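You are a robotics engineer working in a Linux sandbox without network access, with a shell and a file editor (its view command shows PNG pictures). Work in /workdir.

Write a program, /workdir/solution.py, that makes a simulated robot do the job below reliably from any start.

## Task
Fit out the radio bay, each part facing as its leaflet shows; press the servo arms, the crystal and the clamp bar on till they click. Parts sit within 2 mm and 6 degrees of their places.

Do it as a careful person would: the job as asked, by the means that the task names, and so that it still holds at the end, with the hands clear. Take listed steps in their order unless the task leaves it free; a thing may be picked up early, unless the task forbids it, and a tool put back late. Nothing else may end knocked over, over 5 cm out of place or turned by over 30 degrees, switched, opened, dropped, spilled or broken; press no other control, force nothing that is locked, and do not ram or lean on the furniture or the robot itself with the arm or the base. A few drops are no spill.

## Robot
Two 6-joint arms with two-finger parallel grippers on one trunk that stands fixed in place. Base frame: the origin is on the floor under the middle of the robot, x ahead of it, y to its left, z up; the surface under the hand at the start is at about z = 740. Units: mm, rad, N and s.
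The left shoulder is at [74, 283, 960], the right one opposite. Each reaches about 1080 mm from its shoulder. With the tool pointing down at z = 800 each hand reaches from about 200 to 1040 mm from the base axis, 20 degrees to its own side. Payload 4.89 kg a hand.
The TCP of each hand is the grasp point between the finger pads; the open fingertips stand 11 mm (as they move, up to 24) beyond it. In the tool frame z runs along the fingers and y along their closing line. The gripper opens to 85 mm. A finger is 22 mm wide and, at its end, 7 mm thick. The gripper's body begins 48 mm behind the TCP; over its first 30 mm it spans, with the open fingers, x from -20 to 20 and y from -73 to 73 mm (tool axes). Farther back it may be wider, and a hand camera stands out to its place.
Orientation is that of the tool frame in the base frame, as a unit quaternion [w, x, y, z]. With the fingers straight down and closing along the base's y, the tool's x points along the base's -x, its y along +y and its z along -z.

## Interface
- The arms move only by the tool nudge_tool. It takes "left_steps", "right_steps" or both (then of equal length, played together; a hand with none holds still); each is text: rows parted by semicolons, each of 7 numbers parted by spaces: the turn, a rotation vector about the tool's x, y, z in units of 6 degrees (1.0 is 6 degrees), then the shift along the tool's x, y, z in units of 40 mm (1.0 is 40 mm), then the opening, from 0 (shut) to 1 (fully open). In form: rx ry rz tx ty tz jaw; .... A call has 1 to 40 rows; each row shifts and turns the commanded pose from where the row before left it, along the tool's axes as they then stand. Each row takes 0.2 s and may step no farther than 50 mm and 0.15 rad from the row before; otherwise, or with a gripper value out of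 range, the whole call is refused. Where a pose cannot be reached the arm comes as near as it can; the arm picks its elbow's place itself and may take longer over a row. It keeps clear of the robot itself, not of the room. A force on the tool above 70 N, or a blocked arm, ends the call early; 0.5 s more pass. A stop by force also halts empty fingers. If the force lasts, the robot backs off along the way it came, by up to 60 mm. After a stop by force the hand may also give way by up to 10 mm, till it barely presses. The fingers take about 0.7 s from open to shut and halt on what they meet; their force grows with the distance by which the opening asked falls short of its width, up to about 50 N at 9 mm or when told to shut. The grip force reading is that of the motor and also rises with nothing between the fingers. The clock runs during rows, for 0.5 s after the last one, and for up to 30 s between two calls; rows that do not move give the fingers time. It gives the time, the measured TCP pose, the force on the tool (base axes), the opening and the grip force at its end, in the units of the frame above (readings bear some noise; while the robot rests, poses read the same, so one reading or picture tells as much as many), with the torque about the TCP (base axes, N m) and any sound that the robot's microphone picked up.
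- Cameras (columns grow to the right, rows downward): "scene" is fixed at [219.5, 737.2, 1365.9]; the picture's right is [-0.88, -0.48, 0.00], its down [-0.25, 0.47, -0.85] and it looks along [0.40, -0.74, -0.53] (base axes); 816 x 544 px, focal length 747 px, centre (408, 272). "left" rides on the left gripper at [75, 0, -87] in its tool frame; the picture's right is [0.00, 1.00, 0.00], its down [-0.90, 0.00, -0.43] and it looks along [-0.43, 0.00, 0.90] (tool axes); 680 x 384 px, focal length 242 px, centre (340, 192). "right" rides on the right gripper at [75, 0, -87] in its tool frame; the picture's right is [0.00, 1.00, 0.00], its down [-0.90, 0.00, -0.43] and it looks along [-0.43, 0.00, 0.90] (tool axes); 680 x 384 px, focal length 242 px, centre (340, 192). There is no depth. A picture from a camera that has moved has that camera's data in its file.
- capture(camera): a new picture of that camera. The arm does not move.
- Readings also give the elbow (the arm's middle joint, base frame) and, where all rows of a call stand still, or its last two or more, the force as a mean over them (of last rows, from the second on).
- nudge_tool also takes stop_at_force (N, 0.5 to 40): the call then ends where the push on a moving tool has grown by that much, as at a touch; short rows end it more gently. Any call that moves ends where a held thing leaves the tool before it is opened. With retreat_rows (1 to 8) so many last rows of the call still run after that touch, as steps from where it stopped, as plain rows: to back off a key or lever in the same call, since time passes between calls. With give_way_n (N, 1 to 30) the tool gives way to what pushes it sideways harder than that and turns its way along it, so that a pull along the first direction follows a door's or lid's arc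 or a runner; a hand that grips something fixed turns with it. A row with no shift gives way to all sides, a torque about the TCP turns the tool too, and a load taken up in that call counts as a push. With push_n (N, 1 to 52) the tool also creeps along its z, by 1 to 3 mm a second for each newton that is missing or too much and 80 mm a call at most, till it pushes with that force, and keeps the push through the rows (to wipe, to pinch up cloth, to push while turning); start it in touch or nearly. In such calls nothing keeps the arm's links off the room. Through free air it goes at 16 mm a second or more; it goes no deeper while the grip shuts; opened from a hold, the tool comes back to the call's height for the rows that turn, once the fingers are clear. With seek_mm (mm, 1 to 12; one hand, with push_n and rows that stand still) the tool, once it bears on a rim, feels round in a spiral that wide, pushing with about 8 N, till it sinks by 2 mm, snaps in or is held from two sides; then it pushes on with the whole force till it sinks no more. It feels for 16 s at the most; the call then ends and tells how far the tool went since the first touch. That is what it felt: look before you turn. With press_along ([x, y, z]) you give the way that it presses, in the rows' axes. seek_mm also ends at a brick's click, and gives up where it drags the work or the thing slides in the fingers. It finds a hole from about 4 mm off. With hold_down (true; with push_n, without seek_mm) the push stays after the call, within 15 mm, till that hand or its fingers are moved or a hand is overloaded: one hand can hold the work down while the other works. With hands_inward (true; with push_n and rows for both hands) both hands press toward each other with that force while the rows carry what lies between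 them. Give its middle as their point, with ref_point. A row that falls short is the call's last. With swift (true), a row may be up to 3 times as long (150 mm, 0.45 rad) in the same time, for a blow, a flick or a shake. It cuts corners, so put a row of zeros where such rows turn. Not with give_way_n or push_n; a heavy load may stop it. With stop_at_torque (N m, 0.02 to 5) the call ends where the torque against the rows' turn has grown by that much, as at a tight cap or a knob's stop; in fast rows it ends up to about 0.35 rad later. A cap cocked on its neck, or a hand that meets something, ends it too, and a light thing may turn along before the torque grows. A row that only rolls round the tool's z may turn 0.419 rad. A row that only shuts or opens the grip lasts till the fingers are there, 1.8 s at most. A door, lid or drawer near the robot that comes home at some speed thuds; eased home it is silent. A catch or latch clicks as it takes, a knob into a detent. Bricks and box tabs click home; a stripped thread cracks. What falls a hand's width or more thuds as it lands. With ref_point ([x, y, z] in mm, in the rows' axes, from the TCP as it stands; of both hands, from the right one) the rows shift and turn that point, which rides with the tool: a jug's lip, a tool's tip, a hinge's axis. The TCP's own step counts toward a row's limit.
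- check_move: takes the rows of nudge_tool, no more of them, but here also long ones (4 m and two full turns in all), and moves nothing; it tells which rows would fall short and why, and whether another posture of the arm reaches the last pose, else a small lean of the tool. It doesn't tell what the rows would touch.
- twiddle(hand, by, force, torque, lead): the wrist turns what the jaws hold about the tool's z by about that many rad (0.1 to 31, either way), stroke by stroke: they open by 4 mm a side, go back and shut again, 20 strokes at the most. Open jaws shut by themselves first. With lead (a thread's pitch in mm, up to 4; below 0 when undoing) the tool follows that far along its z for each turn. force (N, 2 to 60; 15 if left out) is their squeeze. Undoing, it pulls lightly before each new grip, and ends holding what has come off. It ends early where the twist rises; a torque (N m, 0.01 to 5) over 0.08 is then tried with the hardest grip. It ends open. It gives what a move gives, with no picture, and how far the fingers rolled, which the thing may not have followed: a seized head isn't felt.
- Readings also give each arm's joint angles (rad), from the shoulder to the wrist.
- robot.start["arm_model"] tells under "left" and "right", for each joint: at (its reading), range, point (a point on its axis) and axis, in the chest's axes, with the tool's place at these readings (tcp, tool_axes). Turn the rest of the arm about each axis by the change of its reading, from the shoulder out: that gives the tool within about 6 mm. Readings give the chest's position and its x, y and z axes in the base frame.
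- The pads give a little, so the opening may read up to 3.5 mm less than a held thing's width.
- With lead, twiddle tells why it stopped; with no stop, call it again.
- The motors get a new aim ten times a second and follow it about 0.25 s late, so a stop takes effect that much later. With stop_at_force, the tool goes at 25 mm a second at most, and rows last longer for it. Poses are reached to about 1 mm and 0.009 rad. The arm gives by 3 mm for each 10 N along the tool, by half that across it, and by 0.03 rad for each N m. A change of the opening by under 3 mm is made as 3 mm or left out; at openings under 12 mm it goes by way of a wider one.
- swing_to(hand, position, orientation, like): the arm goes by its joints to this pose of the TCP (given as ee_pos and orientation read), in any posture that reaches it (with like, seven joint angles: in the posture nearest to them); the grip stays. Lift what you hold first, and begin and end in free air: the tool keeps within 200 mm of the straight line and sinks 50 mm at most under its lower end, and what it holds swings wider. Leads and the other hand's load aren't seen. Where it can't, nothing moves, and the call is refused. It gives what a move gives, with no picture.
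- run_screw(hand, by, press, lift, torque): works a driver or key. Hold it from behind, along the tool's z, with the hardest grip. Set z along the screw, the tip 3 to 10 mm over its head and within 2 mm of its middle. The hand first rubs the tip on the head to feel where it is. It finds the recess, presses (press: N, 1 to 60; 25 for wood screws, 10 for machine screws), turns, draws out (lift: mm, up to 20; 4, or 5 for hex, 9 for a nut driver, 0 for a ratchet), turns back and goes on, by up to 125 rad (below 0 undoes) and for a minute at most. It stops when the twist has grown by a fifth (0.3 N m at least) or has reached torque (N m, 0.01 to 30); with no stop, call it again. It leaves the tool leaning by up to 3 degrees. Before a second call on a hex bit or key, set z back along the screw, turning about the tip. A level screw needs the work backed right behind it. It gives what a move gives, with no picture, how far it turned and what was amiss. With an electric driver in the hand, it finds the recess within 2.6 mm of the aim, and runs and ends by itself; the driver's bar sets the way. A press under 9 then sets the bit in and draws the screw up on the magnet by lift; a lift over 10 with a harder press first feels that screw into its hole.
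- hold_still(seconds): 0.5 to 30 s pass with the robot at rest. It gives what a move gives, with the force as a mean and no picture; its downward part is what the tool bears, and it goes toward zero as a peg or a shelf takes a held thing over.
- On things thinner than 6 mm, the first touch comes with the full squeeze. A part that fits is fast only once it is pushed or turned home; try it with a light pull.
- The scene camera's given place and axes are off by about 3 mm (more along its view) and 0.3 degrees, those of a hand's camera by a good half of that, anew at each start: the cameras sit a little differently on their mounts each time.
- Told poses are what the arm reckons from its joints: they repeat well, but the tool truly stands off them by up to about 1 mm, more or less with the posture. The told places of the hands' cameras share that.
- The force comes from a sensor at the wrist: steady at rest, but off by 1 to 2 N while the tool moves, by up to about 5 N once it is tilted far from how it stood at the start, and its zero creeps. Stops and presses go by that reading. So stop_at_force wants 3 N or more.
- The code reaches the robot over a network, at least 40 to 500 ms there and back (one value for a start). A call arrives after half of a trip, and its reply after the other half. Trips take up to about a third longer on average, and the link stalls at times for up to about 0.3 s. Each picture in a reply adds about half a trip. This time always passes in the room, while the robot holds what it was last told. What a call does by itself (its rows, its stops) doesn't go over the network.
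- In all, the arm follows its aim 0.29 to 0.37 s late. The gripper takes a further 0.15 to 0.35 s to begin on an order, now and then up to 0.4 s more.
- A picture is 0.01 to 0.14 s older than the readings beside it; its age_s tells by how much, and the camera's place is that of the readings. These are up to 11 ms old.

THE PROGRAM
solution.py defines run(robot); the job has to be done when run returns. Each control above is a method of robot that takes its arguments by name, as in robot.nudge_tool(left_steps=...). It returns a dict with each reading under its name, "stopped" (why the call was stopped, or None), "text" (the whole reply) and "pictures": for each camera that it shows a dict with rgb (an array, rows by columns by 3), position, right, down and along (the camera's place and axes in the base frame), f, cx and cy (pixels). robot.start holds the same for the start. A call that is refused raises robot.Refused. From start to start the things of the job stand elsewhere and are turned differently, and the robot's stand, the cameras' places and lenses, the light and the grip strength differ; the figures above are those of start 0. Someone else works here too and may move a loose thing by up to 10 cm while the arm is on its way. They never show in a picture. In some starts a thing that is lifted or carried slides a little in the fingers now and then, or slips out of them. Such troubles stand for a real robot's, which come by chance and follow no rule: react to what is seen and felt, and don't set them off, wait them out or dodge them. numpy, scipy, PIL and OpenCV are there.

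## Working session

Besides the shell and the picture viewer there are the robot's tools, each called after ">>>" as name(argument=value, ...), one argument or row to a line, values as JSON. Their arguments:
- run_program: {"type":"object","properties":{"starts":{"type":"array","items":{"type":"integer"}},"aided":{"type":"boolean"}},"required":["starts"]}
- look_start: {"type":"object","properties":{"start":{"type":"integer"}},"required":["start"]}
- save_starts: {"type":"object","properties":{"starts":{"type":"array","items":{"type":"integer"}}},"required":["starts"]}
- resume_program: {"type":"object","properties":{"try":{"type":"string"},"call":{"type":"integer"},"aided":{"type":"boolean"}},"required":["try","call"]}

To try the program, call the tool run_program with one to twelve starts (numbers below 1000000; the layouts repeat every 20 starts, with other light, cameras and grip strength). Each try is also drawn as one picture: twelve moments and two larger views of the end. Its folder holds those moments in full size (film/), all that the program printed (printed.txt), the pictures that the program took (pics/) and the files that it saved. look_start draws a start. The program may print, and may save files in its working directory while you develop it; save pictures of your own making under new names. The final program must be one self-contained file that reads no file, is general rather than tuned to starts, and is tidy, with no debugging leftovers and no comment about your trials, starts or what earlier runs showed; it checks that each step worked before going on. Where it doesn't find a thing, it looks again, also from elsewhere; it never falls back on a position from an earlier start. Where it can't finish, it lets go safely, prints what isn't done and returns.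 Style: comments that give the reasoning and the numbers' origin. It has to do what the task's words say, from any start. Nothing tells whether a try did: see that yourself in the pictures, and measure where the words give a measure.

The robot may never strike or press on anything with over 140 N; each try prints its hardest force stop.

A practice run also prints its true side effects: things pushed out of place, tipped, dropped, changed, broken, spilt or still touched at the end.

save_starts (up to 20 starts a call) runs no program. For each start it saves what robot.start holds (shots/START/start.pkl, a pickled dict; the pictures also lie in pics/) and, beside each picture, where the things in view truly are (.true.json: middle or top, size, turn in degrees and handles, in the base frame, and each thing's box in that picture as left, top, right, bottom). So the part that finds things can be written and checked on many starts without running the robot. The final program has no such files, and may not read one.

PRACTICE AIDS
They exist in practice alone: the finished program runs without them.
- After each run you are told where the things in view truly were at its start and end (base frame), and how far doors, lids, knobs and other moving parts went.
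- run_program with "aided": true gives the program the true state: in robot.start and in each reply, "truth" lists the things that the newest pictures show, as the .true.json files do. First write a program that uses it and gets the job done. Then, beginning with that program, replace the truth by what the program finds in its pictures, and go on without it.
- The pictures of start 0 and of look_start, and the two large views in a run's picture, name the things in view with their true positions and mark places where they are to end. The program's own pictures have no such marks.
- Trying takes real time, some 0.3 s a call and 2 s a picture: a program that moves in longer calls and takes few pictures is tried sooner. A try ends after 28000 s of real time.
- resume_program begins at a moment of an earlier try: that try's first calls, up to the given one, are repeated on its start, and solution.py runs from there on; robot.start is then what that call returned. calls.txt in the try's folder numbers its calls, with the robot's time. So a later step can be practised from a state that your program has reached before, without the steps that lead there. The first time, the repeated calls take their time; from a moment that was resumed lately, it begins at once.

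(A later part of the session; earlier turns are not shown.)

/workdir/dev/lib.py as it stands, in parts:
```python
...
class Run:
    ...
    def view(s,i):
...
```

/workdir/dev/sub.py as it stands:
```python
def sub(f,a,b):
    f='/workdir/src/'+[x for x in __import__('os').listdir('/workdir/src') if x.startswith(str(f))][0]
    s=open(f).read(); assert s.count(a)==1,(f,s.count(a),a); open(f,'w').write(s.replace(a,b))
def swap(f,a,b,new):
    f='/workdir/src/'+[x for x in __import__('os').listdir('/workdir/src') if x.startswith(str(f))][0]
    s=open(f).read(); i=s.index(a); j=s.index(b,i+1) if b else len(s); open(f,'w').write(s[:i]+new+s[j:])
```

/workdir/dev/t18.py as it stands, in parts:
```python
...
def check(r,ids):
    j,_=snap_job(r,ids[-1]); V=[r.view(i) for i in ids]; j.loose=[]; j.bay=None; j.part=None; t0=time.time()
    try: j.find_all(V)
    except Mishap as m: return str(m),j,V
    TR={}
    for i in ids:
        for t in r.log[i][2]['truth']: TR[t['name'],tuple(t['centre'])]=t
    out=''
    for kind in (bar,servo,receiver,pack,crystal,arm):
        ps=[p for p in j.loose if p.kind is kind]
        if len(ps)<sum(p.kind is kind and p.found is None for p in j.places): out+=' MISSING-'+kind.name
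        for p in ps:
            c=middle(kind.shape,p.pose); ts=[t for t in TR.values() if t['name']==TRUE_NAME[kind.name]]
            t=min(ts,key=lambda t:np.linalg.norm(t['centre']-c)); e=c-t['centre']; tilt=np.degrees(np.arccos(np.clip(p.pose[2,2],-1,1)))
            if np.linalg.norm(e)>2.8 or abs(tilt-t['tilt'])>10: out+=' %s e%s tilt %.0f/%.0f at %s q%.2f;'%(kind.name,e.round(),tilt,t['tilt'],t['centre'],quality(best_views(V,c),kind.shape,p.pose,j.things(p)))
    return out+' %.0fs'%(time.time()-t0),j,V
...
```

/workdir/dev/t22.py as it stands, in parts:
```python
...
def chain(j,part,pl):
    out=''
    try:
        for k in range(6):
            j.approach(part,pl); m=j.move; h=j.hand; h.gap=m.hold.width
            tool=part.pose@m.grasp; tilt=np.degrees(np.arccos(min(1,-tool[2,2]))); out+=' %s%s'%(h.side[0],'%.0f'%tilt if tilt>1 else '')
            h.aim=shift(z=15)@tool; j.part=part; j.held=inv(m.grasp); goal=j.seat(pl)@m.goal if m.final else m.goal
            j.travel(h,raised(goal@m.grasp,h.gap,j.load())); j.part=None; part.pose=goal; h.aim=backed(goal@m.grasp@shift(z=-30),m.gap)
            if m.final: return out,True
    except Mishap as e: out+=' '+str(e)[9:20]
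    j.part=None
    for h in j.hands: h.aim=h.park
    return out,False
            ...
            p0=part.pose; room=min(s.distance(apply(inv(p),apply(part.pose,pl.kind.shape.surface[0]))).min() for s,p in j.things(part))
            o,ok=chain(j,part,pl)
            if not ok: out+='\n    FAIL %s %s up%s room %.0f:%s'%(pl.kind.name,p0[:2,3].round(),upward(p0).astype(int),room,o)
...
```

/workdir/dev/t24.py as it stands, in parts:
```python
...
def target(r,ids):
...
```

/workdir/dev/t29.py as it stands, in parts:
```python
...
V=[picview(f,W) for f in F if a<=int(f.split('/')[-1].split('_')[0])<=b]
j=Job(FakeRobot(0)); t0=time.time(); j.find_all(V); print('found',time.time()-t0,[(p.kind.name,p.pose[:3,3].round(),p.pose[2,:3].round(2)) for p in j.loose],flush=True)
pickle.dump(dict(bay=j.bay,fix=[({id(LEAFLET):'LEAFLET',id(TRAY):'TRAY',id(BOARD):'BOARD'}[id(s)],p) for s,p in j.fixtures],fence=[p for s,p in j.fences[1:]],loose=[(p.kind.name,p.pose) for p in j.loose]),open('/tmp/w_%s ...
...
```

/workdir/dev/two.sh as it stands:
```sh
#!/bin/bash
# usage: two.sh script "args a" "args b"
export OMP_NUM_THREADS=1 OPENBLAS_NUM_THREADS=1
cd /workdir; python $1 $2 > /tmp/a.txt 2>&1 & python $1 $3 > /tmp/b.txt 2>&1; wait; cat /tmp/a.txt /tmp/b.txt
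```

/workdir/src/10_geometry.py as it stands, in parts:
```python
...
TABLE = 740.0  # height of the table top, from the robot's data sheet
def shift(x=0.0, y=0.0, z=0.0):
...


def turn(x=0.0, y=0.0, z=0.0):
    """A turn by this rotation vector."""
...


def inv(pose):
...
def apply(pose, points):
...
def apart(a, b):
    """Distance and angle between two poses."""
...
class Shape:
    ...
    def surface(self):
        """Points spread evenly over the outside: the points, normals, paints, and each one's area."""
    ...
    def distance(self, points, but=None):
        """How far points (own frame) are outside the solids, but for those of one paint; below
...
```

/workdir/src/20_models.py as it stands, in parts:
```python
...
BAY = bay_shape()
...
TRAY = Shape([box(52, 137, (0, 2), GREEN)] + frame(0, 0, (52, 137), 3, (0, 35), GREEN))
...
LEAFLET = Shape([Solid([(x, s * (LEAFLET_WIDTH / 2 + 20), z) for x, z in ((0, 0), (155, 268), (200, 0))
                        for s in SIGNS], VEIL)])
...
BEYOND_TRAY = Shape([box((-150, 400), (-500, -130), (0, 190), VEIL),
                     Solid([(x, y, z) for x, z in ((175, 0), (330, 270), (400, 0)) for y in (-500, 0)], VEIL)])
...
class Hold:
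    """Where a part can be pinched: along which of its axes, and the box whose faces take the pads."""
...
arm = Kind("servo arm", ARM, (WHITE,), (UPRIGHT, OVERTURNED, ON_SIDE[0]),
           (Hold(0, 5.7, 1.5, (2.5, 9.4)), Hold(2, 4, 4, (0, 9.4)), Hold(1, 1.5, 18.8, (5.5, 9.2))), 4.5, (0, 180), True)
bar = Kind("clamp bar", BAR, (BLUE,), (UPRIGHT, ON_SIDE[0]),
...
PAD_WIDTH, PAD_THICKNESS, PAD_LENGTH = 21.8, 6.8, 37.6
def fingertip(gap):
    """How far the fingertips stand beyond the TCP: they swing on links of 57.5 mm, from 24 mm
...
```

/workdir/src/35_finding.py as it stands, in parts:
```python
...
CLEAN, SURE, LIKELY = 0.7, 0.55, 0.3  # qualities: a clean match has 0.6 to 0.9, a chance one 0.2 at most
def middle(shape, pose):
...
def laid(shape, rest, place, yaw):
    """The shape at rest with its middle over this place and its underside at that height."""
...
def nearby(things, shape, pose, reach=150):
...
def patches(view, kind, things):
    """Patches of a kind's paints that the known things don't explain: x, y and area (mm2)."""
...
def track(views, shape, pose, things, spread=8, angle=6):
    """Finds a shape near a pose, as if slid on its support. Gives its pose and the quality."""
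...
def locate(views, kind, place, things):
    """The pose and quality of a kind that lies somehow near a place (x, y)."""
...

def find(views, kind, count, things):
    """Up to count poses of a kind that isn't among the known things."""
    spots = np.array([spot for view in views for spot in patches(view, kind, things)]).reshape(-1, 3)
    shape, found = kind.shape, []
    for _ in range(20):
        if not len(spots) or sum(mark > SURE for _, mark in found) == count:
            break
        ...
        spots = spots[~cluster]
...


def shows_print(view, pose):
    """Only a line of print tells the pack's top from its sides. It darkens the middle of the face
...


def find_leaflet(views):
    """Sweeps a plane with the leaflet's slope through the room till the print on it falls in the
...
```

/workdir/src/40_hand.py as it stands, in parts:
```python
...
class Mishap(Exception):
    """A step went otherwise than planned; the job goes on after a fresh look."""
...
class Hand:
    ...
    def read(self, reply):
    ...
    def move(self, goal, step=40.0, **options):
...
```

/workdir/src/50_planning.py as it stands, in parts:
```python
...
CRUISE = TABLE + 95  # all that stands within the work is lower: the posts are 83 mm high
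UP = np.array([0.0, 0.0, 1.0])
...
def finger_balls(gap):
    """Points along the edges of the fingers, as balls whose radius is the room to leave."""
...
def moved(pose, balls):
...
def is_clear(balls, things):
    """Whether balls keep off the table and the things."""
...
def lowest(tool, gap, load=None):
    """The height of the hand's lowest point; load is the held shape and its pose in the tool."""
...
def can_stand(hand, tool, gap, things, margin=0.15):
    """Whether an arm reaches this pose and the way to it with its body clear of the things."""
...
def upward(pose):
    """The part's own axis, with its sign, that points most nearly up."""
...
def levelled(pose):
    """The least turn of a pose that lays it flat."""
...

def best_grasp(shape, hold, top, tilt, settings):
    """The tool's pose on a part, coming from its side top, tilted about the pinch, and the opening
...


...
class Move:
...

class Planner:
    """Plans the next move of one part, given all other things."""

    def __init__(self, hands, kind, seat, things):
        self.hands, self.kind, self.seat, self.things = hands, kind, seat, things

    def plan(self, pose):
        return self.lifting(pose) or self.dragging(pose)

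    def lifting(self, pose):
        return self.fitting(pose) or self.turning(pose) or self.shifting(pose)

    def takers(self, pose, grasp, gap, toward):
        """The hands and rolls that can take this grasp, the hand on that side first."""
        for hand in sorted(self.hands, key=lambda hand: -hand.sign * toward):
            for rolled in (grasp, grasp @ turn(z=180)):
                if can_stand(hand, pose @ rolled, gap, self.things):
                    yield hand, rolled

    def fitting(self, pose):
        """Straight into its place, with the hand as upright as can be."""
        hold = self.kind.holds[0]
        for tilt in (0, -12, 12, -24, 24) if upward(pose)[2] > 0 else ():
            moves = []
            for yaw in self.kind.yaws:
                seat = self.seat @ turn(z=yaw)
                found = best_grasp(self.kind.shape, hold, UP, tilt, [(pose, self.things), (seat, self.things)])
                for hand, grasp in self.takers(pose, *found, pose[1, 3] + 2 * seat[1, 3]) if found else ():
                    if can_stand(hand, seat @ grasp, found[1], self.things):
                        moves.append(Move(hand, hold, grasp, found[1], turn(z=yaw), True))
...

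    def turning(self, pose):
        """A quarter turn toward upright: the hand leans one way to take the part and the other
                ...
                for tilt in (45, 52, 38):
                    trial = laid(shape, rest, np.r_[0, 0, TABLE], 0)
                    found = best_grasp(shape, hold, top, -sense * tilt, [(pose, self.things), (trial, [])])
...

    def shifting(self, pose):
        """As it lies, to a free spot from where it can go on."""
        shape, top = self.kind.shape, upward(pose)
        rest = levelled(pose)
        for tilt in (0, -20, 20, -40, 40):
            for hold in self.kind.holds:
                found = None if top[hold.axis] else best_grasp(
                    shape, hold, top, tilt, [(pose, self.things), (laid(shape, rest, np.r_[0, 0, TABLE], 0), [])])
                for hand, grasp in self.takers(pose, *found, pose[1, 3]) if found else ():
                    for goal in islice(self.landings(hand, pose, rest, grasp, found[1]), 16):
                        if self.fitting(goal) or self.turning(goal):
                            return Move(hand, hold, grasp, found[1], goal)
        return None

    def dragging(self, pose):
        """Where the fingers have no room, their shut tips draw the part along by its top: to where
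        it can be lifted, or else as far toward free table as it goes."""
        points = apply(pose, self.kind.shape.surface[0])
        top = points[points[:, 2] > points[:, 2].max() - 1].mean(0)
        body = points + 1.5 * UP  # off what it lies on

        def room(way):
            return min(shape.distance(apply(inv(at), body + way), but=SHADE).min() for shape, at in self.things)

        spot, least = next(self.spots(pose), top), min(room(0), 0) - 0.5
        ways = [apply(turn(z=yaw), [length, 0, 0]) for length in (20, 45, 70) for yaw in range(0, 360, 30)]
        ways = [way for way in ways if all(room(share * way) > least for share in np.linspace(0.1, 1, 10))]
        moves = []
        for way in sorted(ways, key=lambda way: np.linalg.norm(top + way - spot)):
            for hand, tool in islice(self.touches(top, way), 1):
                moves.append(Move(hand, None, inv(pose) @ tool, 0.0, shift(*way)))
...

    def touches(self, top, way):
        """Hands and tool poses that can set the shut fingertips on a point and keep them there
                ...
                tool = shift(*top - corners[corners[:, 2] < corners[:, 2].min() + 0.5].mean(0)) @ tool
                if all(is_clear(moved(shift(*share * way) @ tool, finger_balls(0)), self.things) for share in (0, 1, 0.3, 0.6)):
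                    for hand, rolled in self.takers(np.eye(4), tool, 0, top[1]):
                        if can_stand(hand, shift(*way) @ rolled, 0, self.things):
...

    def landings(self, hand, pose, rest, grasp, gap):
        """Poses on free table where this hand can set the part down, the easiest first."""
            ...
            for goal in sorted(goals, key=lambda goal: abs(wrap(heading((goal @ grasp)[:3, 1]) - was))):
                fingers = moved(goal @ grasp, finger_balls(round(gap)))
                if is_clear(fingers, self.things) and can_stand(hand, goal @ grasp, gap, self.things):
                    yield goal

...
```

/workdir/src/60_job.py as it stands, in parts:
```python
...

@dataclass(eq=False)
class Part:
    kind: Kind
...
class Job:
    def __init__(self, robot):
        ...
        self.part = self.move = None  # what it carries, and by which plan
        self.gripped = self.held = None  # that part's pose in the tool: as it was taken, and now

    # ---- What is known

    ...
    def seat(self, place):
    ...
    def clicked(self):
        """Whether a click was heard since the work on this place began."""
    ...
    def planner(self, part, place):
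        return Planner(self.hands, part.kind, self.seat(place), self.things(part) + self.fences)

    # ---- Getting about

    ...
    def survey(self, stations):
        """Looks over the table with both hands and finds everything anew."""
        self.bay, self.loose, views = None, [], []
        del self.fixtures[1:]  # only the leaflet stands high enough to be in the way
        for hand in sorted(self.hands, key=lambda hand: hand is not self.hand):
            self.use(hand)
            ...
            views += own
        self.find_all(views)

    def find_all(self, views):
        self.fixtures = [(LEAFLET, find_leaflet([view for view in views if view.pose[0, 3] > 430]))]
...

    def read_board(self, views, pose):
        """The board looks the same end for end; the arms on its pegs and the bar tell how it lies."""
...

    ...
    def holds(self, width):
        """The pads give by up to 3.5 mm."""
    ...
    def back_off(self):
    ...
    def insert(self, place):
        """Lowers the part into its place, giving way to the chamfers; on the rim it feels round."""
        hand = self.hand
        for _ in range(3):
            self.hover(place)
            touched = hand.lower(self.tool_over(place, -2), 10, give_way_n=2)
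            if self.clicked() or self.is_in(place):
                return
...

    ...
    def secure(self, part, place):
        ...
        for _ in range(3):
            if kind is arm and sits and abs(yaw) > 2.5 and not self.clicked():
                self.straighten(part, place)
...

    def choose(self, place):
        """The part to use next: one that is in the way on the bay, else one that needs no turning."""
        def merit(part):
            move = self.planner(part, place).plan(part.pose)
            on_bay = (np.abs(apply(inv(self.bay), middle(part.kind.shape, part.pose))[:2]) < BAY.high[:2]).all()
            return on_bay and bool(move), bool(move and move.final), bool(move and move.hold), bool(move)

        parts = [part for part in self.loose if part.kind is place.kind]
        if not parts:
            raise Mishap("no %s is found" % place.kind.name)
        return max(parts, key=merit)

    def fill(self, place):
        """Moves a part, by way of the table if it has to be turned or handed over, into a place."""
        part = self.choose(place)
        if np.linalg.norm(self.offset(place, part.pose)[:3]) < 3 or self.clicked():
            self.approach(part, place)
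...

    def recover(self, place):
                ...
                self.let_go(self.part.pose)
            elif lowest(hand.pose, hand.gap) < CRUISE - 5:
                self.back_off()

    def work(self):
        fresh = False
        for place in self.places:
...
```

View /workdir/dev/m1.png

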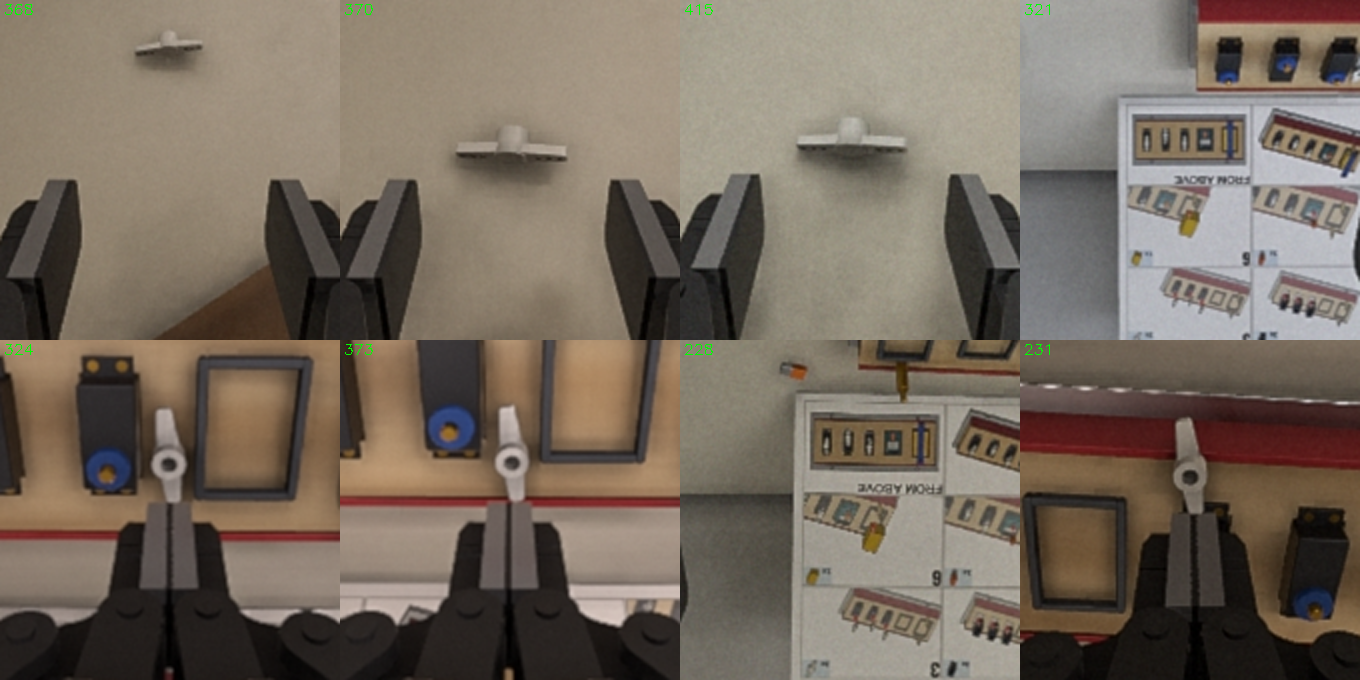

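```bash
cd /workdir && export OMP_NUM_THREADS=1 OPENBLAS_NUM_THREADS=1; cat > /tmp/e.py <<'EOF'
exec(open('/workdir/dev/sub.py').read())
sub(20,'Hold(1, 1.5, 18.8, (5.5, 9.2))','Hold(1, 4.5, 18.8, (3, 11.5))')
swap(50,'def best_grasp(','@dataclass\nclass Move','''def has_room(tool, gap, things):
    """Whether the fingers are clear at a pose and on the way to it along their axis."""
    return all(is_clear(moved(tool @ shift(z=-back), finger_balls(round(gap))), things) for back in (0, 8, 16, 26, 38, 52))


def best_grasp(shape, hold, top, tilt, settings):
    """The tool's pose on a part, coming from its side top, tilted about the pinch, and the opening
    to come with. The fingers must be clear in all settings (pose of the part, things round it).
    Of the shifts that allow this, the one that puts most of the pads on the part is taken."""
    pinch = np.eye(3)[hold.axis]
    base = np.eye(4)
    base[:3, :3] = np.column_stack([np.cross(top, pinch), pinch, -top])
    base = shift(*hold.centre) @ base @ turn(y=tilt)
    tips = fingertip(hold.width)
    base = base @ shift(z=min(10, np.abs(base[:3, 2]) @ hold.half) - tips)
    face = apply(inv(base), hold.face)
    shifts = [(np.mean((np.abs(face[:, 0] - x) < PAD_WIDTH / 2 + 0.2) & (face[:, 2] < tips + z + 0.01))
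               - 0.004 * np.hypot(x, z), x, z) for x in range(-12, 13, 2) for z in np.arange(0, -18, -1.0)]
    settings = [(pose, nearby(things, shape, pose, 120) + [(shape, pose)]) for pose, things in settings]
    nearly_shut = finger_balls(int(hold.width + 3.2))
    for cover, x, z in sorted(shifts, reverse=True):
        grasp = base @ shift(x, 0, z)
        if cover < 0.2:
            break
        if all(is_clear(moved(pose @ grasp, nearly_shut), things) for pose, things in settings):
            for gap in (hold.width + 12, hold.width + 7):
                if all(has_room(pose @ grasp, gap, things) for pose, things in settings):
                    return grasp, gap
    return None


''')
swap(50,'class Planner:','    def fitting(','''class Planner:
    """Plans the next move of one part, given all other things and the tool poses that have failed."""

    def __init__(self, hands, kind, seat, things, failed):
        self.hands, self.kind, self.seat, self.things, self.failed = hands, kind, seat, things, failed

    def plan(self, pose):
        if not best_grasp(self.kind.shape, self.kind.holds[0], UP, 0, [(self.seat, self.things)]):
            return None  # something lies in the way at its place
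        return self.fitting(pose) or self.turning(pose) or self.shifting(pose) or self.dragging(pose)

    def takers(self, pose, grasp, gap, toward):
        """The hands and rolls that can take this grasp, the hand on that side first."""
        rolls = (grasp, grasp @ turn(z=180))
        if not any(max(apart(pose @ rolled, tool)) < 10 for rolled in rolls for tool in self.failed):
            for hand, rolled in product(sorted(self.hands, key=lambda hand: -hand.sign * toward), rolls):
                if can_stand(hand, pose @ rolled, gap, self.things):
                    yield hand, rolled

    def pinches(self, pose, tilts):
        """Ways to take the part as it lies and to set it down likewise: hand, hold, grasp and gap."""
        shape, top = self.kind.shape, upward(pose)
        settings = [(pose, self.things), (laid(shape, levelled(pose), TABLE * UP, 0), [])]
        for tilt, hold in product(tilts, self.kind.holds):
            found = None if top[hold.axis] else best_grasp(shape, hold, top, tilt, settings)
            for hand, grasp in self.takers(pose, *found, pose[1, 3]) if found else ():
                yield hand, hold, grasp, found[1]

''')
sub(50,'trial = laid(shape, rest, np.r_[0, 0, TABLE], 0)','trial = laid(shape, rest, TABLE * UP, 0)')
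swap(50,'    def shifting(','    def touches(','''    def shifting(self, pose):
        """As it lies, to a free spot from where it can go on. If a few tries don't find one, none will."""
        for hand, hold, grasp, gap in islice(self.pinches(pose, (0, -20, 20, -40, 40)), 3):
            for goal in islice(self.landings(hand, pose, levelled(pose), grasp, gap), 12):
                if self.fitting(goal) or self.turning(goal):
                    return Move(hand, hold, grasp, gap, goal)
        return None

    def dragging(self, pose):
        """Where the fingers have no room, their shut tips draw the part along by its top: to where
        it can be pinched, or else as far toward free table as it goes."""
        points = apply(pose, self.kind.shape.surface[0])
        top = points[points[:, 2] > points[:, 2].max() - 1].mean(0)
        things = nearby(self.things, self.kind.shape, pose)

        def room(way):  # the part counts as lifted a little off what it lies on
            return min([0.0] + [shape.distance(apply(inv(at), points + way + 0.7 * UP), but=SHADE).min() for shape, at in things])

        spot, least = next(self.spots(pose), top), room(0) - 0.4
        ways = [apply(turn(z=yaw), [length, 0, 0]) for length in (12, 25, 45, 70) for yaw in range(0, 360, 20)]
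        ways = [way for way in ways if all(room(share * way) > least for share in np.linspace(0.1, 1, 10))]
        moves = []
        for way in sorted(ways, key=lambda way: np.linalg.norm(top + way - spot))[:15]:
            for hand, tool in islice(self.touches(top, way), 1):
                moves.append(Move(hand, None, inv(pose) @ tool, 0.0, shift(*way)))
                if any(self.pinches(shift(*way) @ pose, (0,))):
                    return moves[-1]
        return moves[0] if moves else None

''')
sub(50,'''                if all(is_clear(moved(shift(*share * way) @ tool, finger_balls(0)), self.things) for share in (0, 1, 0.3, 0.6)):
''','''                if all(has_room(shift(*share * way) @ tool, 0, self.things) for share in (0, 1, 0.3, 0.6)):
''')
sub(50,'''                fingers = moved(goal @ grasp, finger_balls(round(gap)))
                if is_clear(fingers, self.things) and can_stand''','''                if has_room(goal @ grasp, gap, self.things) and can_stand''')
sub(60,'''self.things(part) + self.fences)

    # ---- Getting''','''self.things(part) + self.fences, self.failed)

    # ---- Getting''')
sub(60,'''        self.gripped = self.held = None  # that part's pose in the tool: as it was taken, and now
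''','''        self.gripped = self.held = None  # that part's pose in the tool: as it was taken, and now
        self.target, self.failed = None, []  # the part in work; tool poses that brought no luck with it
''')
swap(60,'    def choose(self, place):','    def fill(self','''    def choose(self, place):
        """The part to use next: one that is in the way on the bay, else one that needs no turning."""
        def merit(part):
            on_bay = (np.abs(apply(inv(self.bay), middle(part.kind.shape, part.pose))[:2]) < BAY.high[:2]).all()
            return on_bay, part.pose[2, 2] > 0.99

        parts = sorted((part for part in self.loose if part.kind is place.kind), key=merit, reverse=True)
        if not parts:
            raise Mishap("no %s is found" % place.kind.name)
        return next((part for part in parts[:-1] if self.planner(part, place).plan(part.pose)), parts[-1])

''')
sub(60,'''        part = self.choose(place)
''','''        self.target = part = self.choose(place)
''')
sub(60,'''if kind is arm and sits and abs(yaw) > 2.5 and not self.clicked():''','''if kind is arm and sits and abs(yaw) > 2.5 and self.move.final and not self.clicked():''')
sub(60,'''        hand = self.hand
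        if self.part and hand.gap > 3 and not self.clicked():
''','''        hand = self.hand
        if self.target and self.move and not self.part:
            self.failed.append(self.target.pose @ self.move.grasp)
        if self.part and hand.gap > 3 and not self.clicked():
''')
sub(60,'''            elif lowest(hand.pose, hand.gap) < CRUISE - 5:
                self.back_off()
''','''            elif lowest(hand.pose, hand.gap) < CRUISE - 5:
                self.back_off()
        self.loose = [part for part in self.loose if part is not self.target]  # it has to be found anew
        self.target = self.move = None
''')
# surveys start from what is known
sub(60,'''        self.bay, self.loose, views = None, [], []
        del self.fixtures[1:]  # only the leaflet stands high enough to be in the way
''','''        known, views = self.things(), []
        self.bay, self.loose = None, []
        del self.fixtures[1:]  # only the leaflet stands high enough to be in the way
''')
sub(60,'self.find_all(views)','self.find_all(views, known)')
swap(60,'    def find_all(self, views):','    def read_board(','''    def find_all(self, views, known):
        """known: where things were last seen, which is where they are looked for first."""
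        def look_for(kind, count, things):
            return find(views, kind, count, things, [pose for shape, pose in known if shape is kind.shape])

        self.fixtures = self.fixtures[:1] or [(LEAFLET, find_leaflet([view for view in views if view.pose[0, 3] > 430]))]
        self.bay = next(iter(look_for(bay_kind, 1, self.things())), None)
        if self.bay is None:
            raise Mishap("the bay isn't found")
        for pose in look_for(tray_kind, 1, self.things()):
            self.fixtures.append((TRAY, pose))
            self.fences[1:] = [(BEYOND_TRAY, shift(*pose[:3, 3]))]
        for pose in look_for(board_kind, 1, self.things()):
            self.read_board(views, pose)
        place = next(place for place in self.places if place.found is None)
        pose, mark = track(views, place.kind.shape, self.seat(place), self.things(), 1, 10)
        if mark > SURE or self.clicked():  # a mishap has left the part in its place
            self.loose.append(Part(place.kind, pose))
        for kind in (bar, pack, receiver, servo, crystal, arm):
            count = sum(p.kind is kind and p.found is None for p in self.places) - sum(p.kind is kind for p in self.loose)
            self.loose += [Part(kind, pose) for pose in look_for(kind, count, self.things() + self.fences)]

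''')
swap(35,'def find(views, kind','def shows_print(','''def find(views, kind, count, things, hints):
    """Up to count poses of a kind that isn't among the known things; hints are tried first."""
    shape, found = kind.shape, []

    def is_new(pose):
        taken = [p for p, _ in found] + [p for s, p in things if s is shape]
        return all(np.linalg.norm(middle(shape, p) - middle(shape, pose)) > 15 for p in taken)

    for hint in filter(is_new, hints):
        pose, mark = track(views, shape, hint, things, 3, 3)
        if mark > 0.4 and len(found) < count:
            found.append((pose, 1.0))
    things = things + [(shape, pose) for pose, _ in found]
    spots = np.array([spot for view in views if len(found) < count for spot in patches(view, kind, things)]).reshape(-1, 3)
    for _ in range(12):
        if not len(spots) or sum(mark > SURE for _, mark in found) >= count:
            break
        near = np.linalg.norm(spots[:, None, :2] - spots[:, :2], axis=-1) < max(15, 0.6 * shape.radius)
        cluster = near[(near @ np.sqrt(spots[:, 2])).argmax()]
        pose, mark = locate(views, kind, np.average(spots[cluster, :2], 0, spots[cluster, 2]), things)
        spots = spots[~cluster]
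        if mark > LIKELY and is_new(pose):
            found.append((pose, mark))
            spots = spots[np.linalg.norm(spots[:, :2] - middle(shape, pose)[:2], axis=1) > shape.radius]
    return [pose for pose, _ in sorted(found, key=lambda trial: -trial[1])[:count]]


''')
EOF
python /tmp/e.py; sed -i 's/else: ps=find(V,kind,3 if name==.servo. else 1,things)/else: ps=find(V,kind,3 if name=="servo" else 1,things,[])/' dev/t11.py; sed -i 's/j.find_all(V)/j.find_all(V,[])/' dev/t29.py; sed -i 's/try: j.find_all(V)/try: j.find_all(V,known)/; s/V=\[r.view(i) for i in ids\]; j.loose=\[\]/V=[r.view(i) for i in ids]; prev=[k for k in r.S if k<ids[0] and r.S[k]["by"]!="survey"]; pj=snap_job(r,max(prev))[0] if prev else None; known=pj.things(pj.part) if pj else []; j.loose=[]/' dev/t18.py
sed -i 's/h=j.hand; h.gap=m.hold.width/h=j.hand; h.gap=m.hold.width if m.hold else 0\n            if not m.hold: out+=" drag%.0f"%np.linalg.norm(m.goal[:3,3]); part.pose=m.goal@part.pose; h.aim=backed(part.pose@m.grasp,0); continue/' dev/t22.py; sed -i 's/o,ok=chain(j,part,pl)/t1=time.time(); o,ok=chain(j,part,pl); t1=time.time()-t1\n            if ok and (t1>15 or "drag" in o): out+="\\n    slow %s%s %.0fs"%(pl.kind.name,o,t1)/; s/room,o)$/room,o)+" %.0fs"%t1/' dev/t22.py; timeout 560 dev/two.sh dev/t22.py "100 101 102 103 rt4" "110 111 112 113 114"
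```

```text
100
    FAIL servo arm [631. 112.] up[ 0  0 -1] room 24: drag25 drag12 drag12 drag45 drag12 drag12 22s
    FAIL servo arm [648. -10.] up[ 0  0 -1] room 8: drag70 drag70 drag70 drag70 drag12 drag12 19s
    FAIL clamp bar [625.  27.] up[-1  0  0] room 15: drag25 drag12 drag12 drag12 drag12 drag12 13s
    FAIL clamp bar [652.  47.] up[-1  0  0] room 13: drag70 drag12 drag12 drag12 drag12 drag12 13s 
    detours [np.float64(0.1), np.float64(0.1), np.float64(0.1), np.float64(0.1)] 77s
101
    FAIL servo arm [574. -39.] up[ 0  0 -1] room 7: drag70 drag70 drag70 drag25 drag12 drag12 20s
    FAIL servo arm [ 575. -107.] up[ 0  0 -1] room 7: drag45 drag25 drag12 drag12 drag12 drag12 24s
    FAIL clamp bar [654. -81.] up[-1  0  0] room -9: no way to t 3s
    slow clamp bar drag25 r 2s 
    detours [np.float64(0.2), np.float64(0.1)] 57s
102
    FAIL clamp bar [617.  57.] up[-1  0  0] room 4: drag45 drag12 drag25 drag12 drag12 drag12 12s
    FAIL clamp bar [607.  60.] up[-1  0  0] room 12: drag70 drag25 drag12 drag12 drag12 drag12 13s 
    detours [np.float64(0.1), np.float64(0.1), np.float64(0.1), np.float64(0.2)] 31s
103
    FAIL servo arm [439.  34.] up[ 0  0 -1] room 24: drag70 drag12 drag12 drag12 drag12 drag12 19s
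    FAIL servo arm [596. -18.] up[ 0  0 -1] room -2: drag70 drag70 drag70 drag12 drag12 drag12 22s
    FAIL servo arm [585. -99.] up[ 0  0 -1] room 9: drag70 drag70 drag12 drag12 drag12 drag12 25s
    FAIL clamp bar [537.   2.] up[0 0 1] room -4: no way to t 3s
    FAIL clamp bar [581.   4.] up[-1  0  0] room 7: drag12 drag12 drag12 drag12 drag12 drag12 11s 
    detours [np.float64(0.1)] 92s
rt4
    FAIL servo arm [608. -37.] up[ 0  0 -1] room 20: drag70 drag70 drag70 drag12 drag12 drag12 21s
    FAIL servo arm [633. -70.] up[ 0  0 -1] room 9: drag70 drag70 drag70 drag45 drag12 drag12 21s
    FAIL servo arm [610. -70.] up[ 0  0 -1] room 1: drag12 drag25 drag12 drag70 drag70 drag45 20s
    FAIL clamp bar [620. -14.] up[-1  0  0] room 9: drag70 drag70 drag45 drag12 drag12 drag12 11s
    FAIL clamp bar [637. -71.] up[-1  0  0] room 4: drag45 drag12 drag12 drag70 drag70 drag45 14s 
    detours [] 95s
110
    FAIL servo arm [608. 109.] up[ 0  0 -1] room 4: drag70 drag70 drag70 drag70 drag25 drag12 20s
    FAIL clamp bar [ 655. -123.] up[-1  0  0] room -9: drag70 drag70 drag70 drag70 drag25 drag45 11s
    FAIL clamp bar [ 674. -129.] up[-1  0  0] room 1: drag70 drag70 drag70 drag70 drag70 drag12 9s 
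    detours [np.float64(0.1)] 50s
111
    FAIL servo arm [685.  39.] up[ 0  0 -1] room 13: drag70 drag70 drag70 drag70 drag25 drag12 19s
    FAIL servo arm [647. -29.] up[ 0  0 -1] room 19: drag70 drag12 drag12 drag12 drag12 drag12 23s
    FAIL servo arm [655.   5.] up[ 0  0 -1] room 2: drag25 drag25 drag12 drag12 drag12 drag12 20s
    FAIL servo arm [669. -80.] up[ 0  0 -1] room 44: drag45 drag12 drag12 drag12 drag12 drag12 21s
    FAIL clamp bar [643. -67.] up[-1  0  0] room 30: drag25 drag25 drag12 drag12 drag12 drag12 12s 
    detours [np.float64(0.1)] 102s
112
    FAIL servo arm [549.  86.] up[ 0  0 -1] room 27: drag70 drag25 drag12 drag12 drag12 drag12 20s
    FAIL servo arm [547. -45.] up[ 0  0 -1] room 23: drag70 drag70 drag70 drag12 drag12 drag12 21s
    FAIL servo arm [542. -96.] up[ 0  0 -1] room 9: drag70 drag70 drag70 drag70 drag12 drag12 22s 
    detours [np.float64(0.4)] 71s
113
    FAIL servo arm [603. -75.] up[ 0  0 -1] room 3: drag12 drag25 drag12 drag12 drag12 drag12 19s
    FAIL clamp bar [ 556. -203.] up[-1  0  0] room 16: drag70 drag70 drag70 drag70 drag45 drag12 10s 
    detours [np.float64(0.4), np.float64(0.1), np.float64(0.1), np.float64(0.1), np.float64(0.1), np.float64(0.2)] 40s
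114
    FAIL servo arm [590. 111.] up[ 0  0 -1] room 21: drag70 drag70 drag70 drag70 drag70 drag25 25s
    FAIL servo arm [584.  96.] up[ 0  0 -1] room 25: drag70 drag70 drag70 drag70 drag70 drag12 25s
    FAIL servo arm [597.  57.] up[ 0  0 -1] room 15: drag70 drag70 drag70 drag70 drag45 drag12 22s
    FAIL clamp bar [582. 146.] up[-1  0  0] room 9: drag70 drag70 drag70 drag70 drag12 drag12 16s
    FAIL clamp bar [585. 104.] up[-1  0  0] room 29: drag70 drag70 drag70 drag25 drag12 drag12 16s 
    detours [np.float64(0.1)] 115s
```

```bash
cd /workdir; ls; wc -l src/*; cat dev/build.sh; cat dev/tail.py; cat dev/drop.py
```

```text
__pycache__
dev
pics
runs
shots
solution.py
src
start0
  193 src/10_geometry.py
  172 src/20_models.py
  254 src/30_views.py
  198 src/35_finding.py
  142 src/40_hand.py
  244 src/50_planning.py
  493 src/60_job.py
 1696 total
#!/bin/bash
# usage: build.sh tail.py [tail2.py]  -> solution.py = src/* + tails
cd /workdir; cat src/[0-9]*.py "$@" > solution.py; python -m py_compile solution.py && wc -l solution.py


# ---- development only
import pickle, time, sys
np.set_printoptions(precision=2, suppress=True, linewidth=220)
CLOCK = [0.0, 0]; NOTES = []
def note(*a):
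    def f(x):
        if isinstance(x, (float, np.floating)): return "%.2f" % x
        if isinstance(x, (list, tuple)): return "[" + " ".join(f(v) for v in x) + "]"
        return str(x)
    NOTES.append(" ".join(["#%d %.0fs" % (CLOCK[1], CLOCK[0])] + [f(x) for x in a]))
_print = print
def print(*a):
    note("PRINT", *a); _print('#%d' % CLOCK[1], *[str(x)[:100] for x in a])
JOB, SNAP = [], {}
NAMES_ = {id(v): k for k, v in list(globals().items()) if isinstance(v, (Shape, Kind))}
def snapshot(j, by):
    m = j.move
    return dict(by=by, bay=j.bay, found=[p.found for p in j.places], loose=[(NAMES_[id(p.kind)], p.pose.copy()) for p in j.loose],
        fixtures=[(NAMES_[id(a)], b) for a, b in j.fixtures], part=j.loose.index(j.part) if j.part in j.loose else None,
        held=None if j.held is None else j.held.copy(), gripped=j.gripped,
        move=m and dict(grasp=m.grasp, gap=m.gap, goal=m.goal, final=m.final, width=m.hold and m.hold.width), mount=j.hand.mount, white=j.hand.white)
_init = Job.__init__
def _hook(s, robot): _init(s, robot); JOB.append(s)
Job.__init__ = _hook
class Recorder:
    def __init__(s, robot): s.robot, s.start, s.log, s.Refused = robot, robot.start, [], robot.Refused
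    def __getattr__(s, name):
        def call(**kw):
            r = getattr(s.robot, name)(**kw)
            if name == "capture" and JOB: SNAP[len(s.log)] = snapshot(JOB[0], sys._getframe(2).f_code.co_name)
            CLOCK[0] = r.get("t", CLOCK[0])
            q = dict(r)
            if q.get("pictures"): q["pictures"] = {k: dict(p, rgb=cv2.imencode(".png", p["rgb"])[1]) for k, p in q["pictures"].items()}
            s.log.append((name, kw, q)); CLOCK[1] = len(s.log) - 1
            if r.get("heard"): note("HEARD", r["heard"])
            return r
        return call
_run = run
def run(robot):
    rec = Recorder(robot)
    try: _run(rec)
    finally:
        pickle.dump((robot.start, rec.log), open("log.pkl", "wb")); pickle.dump(SNAP, open("snap.pkl", "wb")); open("notes.txt", "w").write("\n".join(NOTES) + "\n")


# ---- development only: drops
DROP_KINDS = None
_travel = Job.travel
DICE = []; DROPPED = []
def travel(job, hand, goal):
    place = next((p for p in job.places if p.found is None), None)
    if not DICE: DICE.append(np.random.default_rng(int(abs(hand.robot.start["left_ee_pos"][0]) * 10)))
    if job.part and job.move.final and place not in DROPPED and (DROP_KINDS is None or place.kind.name in DROP_KINDS):
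        DROPPED.append(place); go = hand.go
        def broken(poses, **kw):
            n = max(1, min(len(poses), int(round(DICE[0].uniform(0.25, 1.05) * len(poses)))))
            hand.follow(poses[:n]); hand.grip(hand.gap + 8); note("DROP", place.kind.name, hand.pose[:3, 3]); hand.grip(0)
            raise Mishap("dropped on purpose")
        hand.go = broken
        try: return _travel(job, hand, goal)
        finally: del hand.go
    return _travel(job, hand, goal)
Job.travel = travel
ATTEMPTS = 5
_work = Job.work
def work(job):
    everything = job.places
    while True:
        _work_from(job)
        failed = next((p for p in job.places if p.found is None), None)
        if failed is None: break
        print("GAVE UP", failed.kind.name)
        job.places = [p for p in job.places if p is not failed and p.host is not failed]
    job.places = everything
def _work_from(job):
    fresh = False
    for place in job.places:
        if place.found is not None: continue
        for hand in job.hands: hand.clicked = False
        for attempt in range(ATTEMPTS):
            try:
                if not fresh:
                    job.survey(STATIONS + (MORE_STATIONS if attempt > 1 else []))
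                    note("survey", [(p.kind.name, p.pose[:3, 3].round().tolist(), upward(p.pose).tolist()) for p in job.loose])
                fresh = True
                job.fill(place)
            except Mishap as mishap:
                (note if "purpose" in str(mishap) else print)("Trouble with a %s: %s." % (place.kind.name, mishap))
                job.recover(place); fresh = False
            if place.found is not None: break
        else: return
Job.work = work
```

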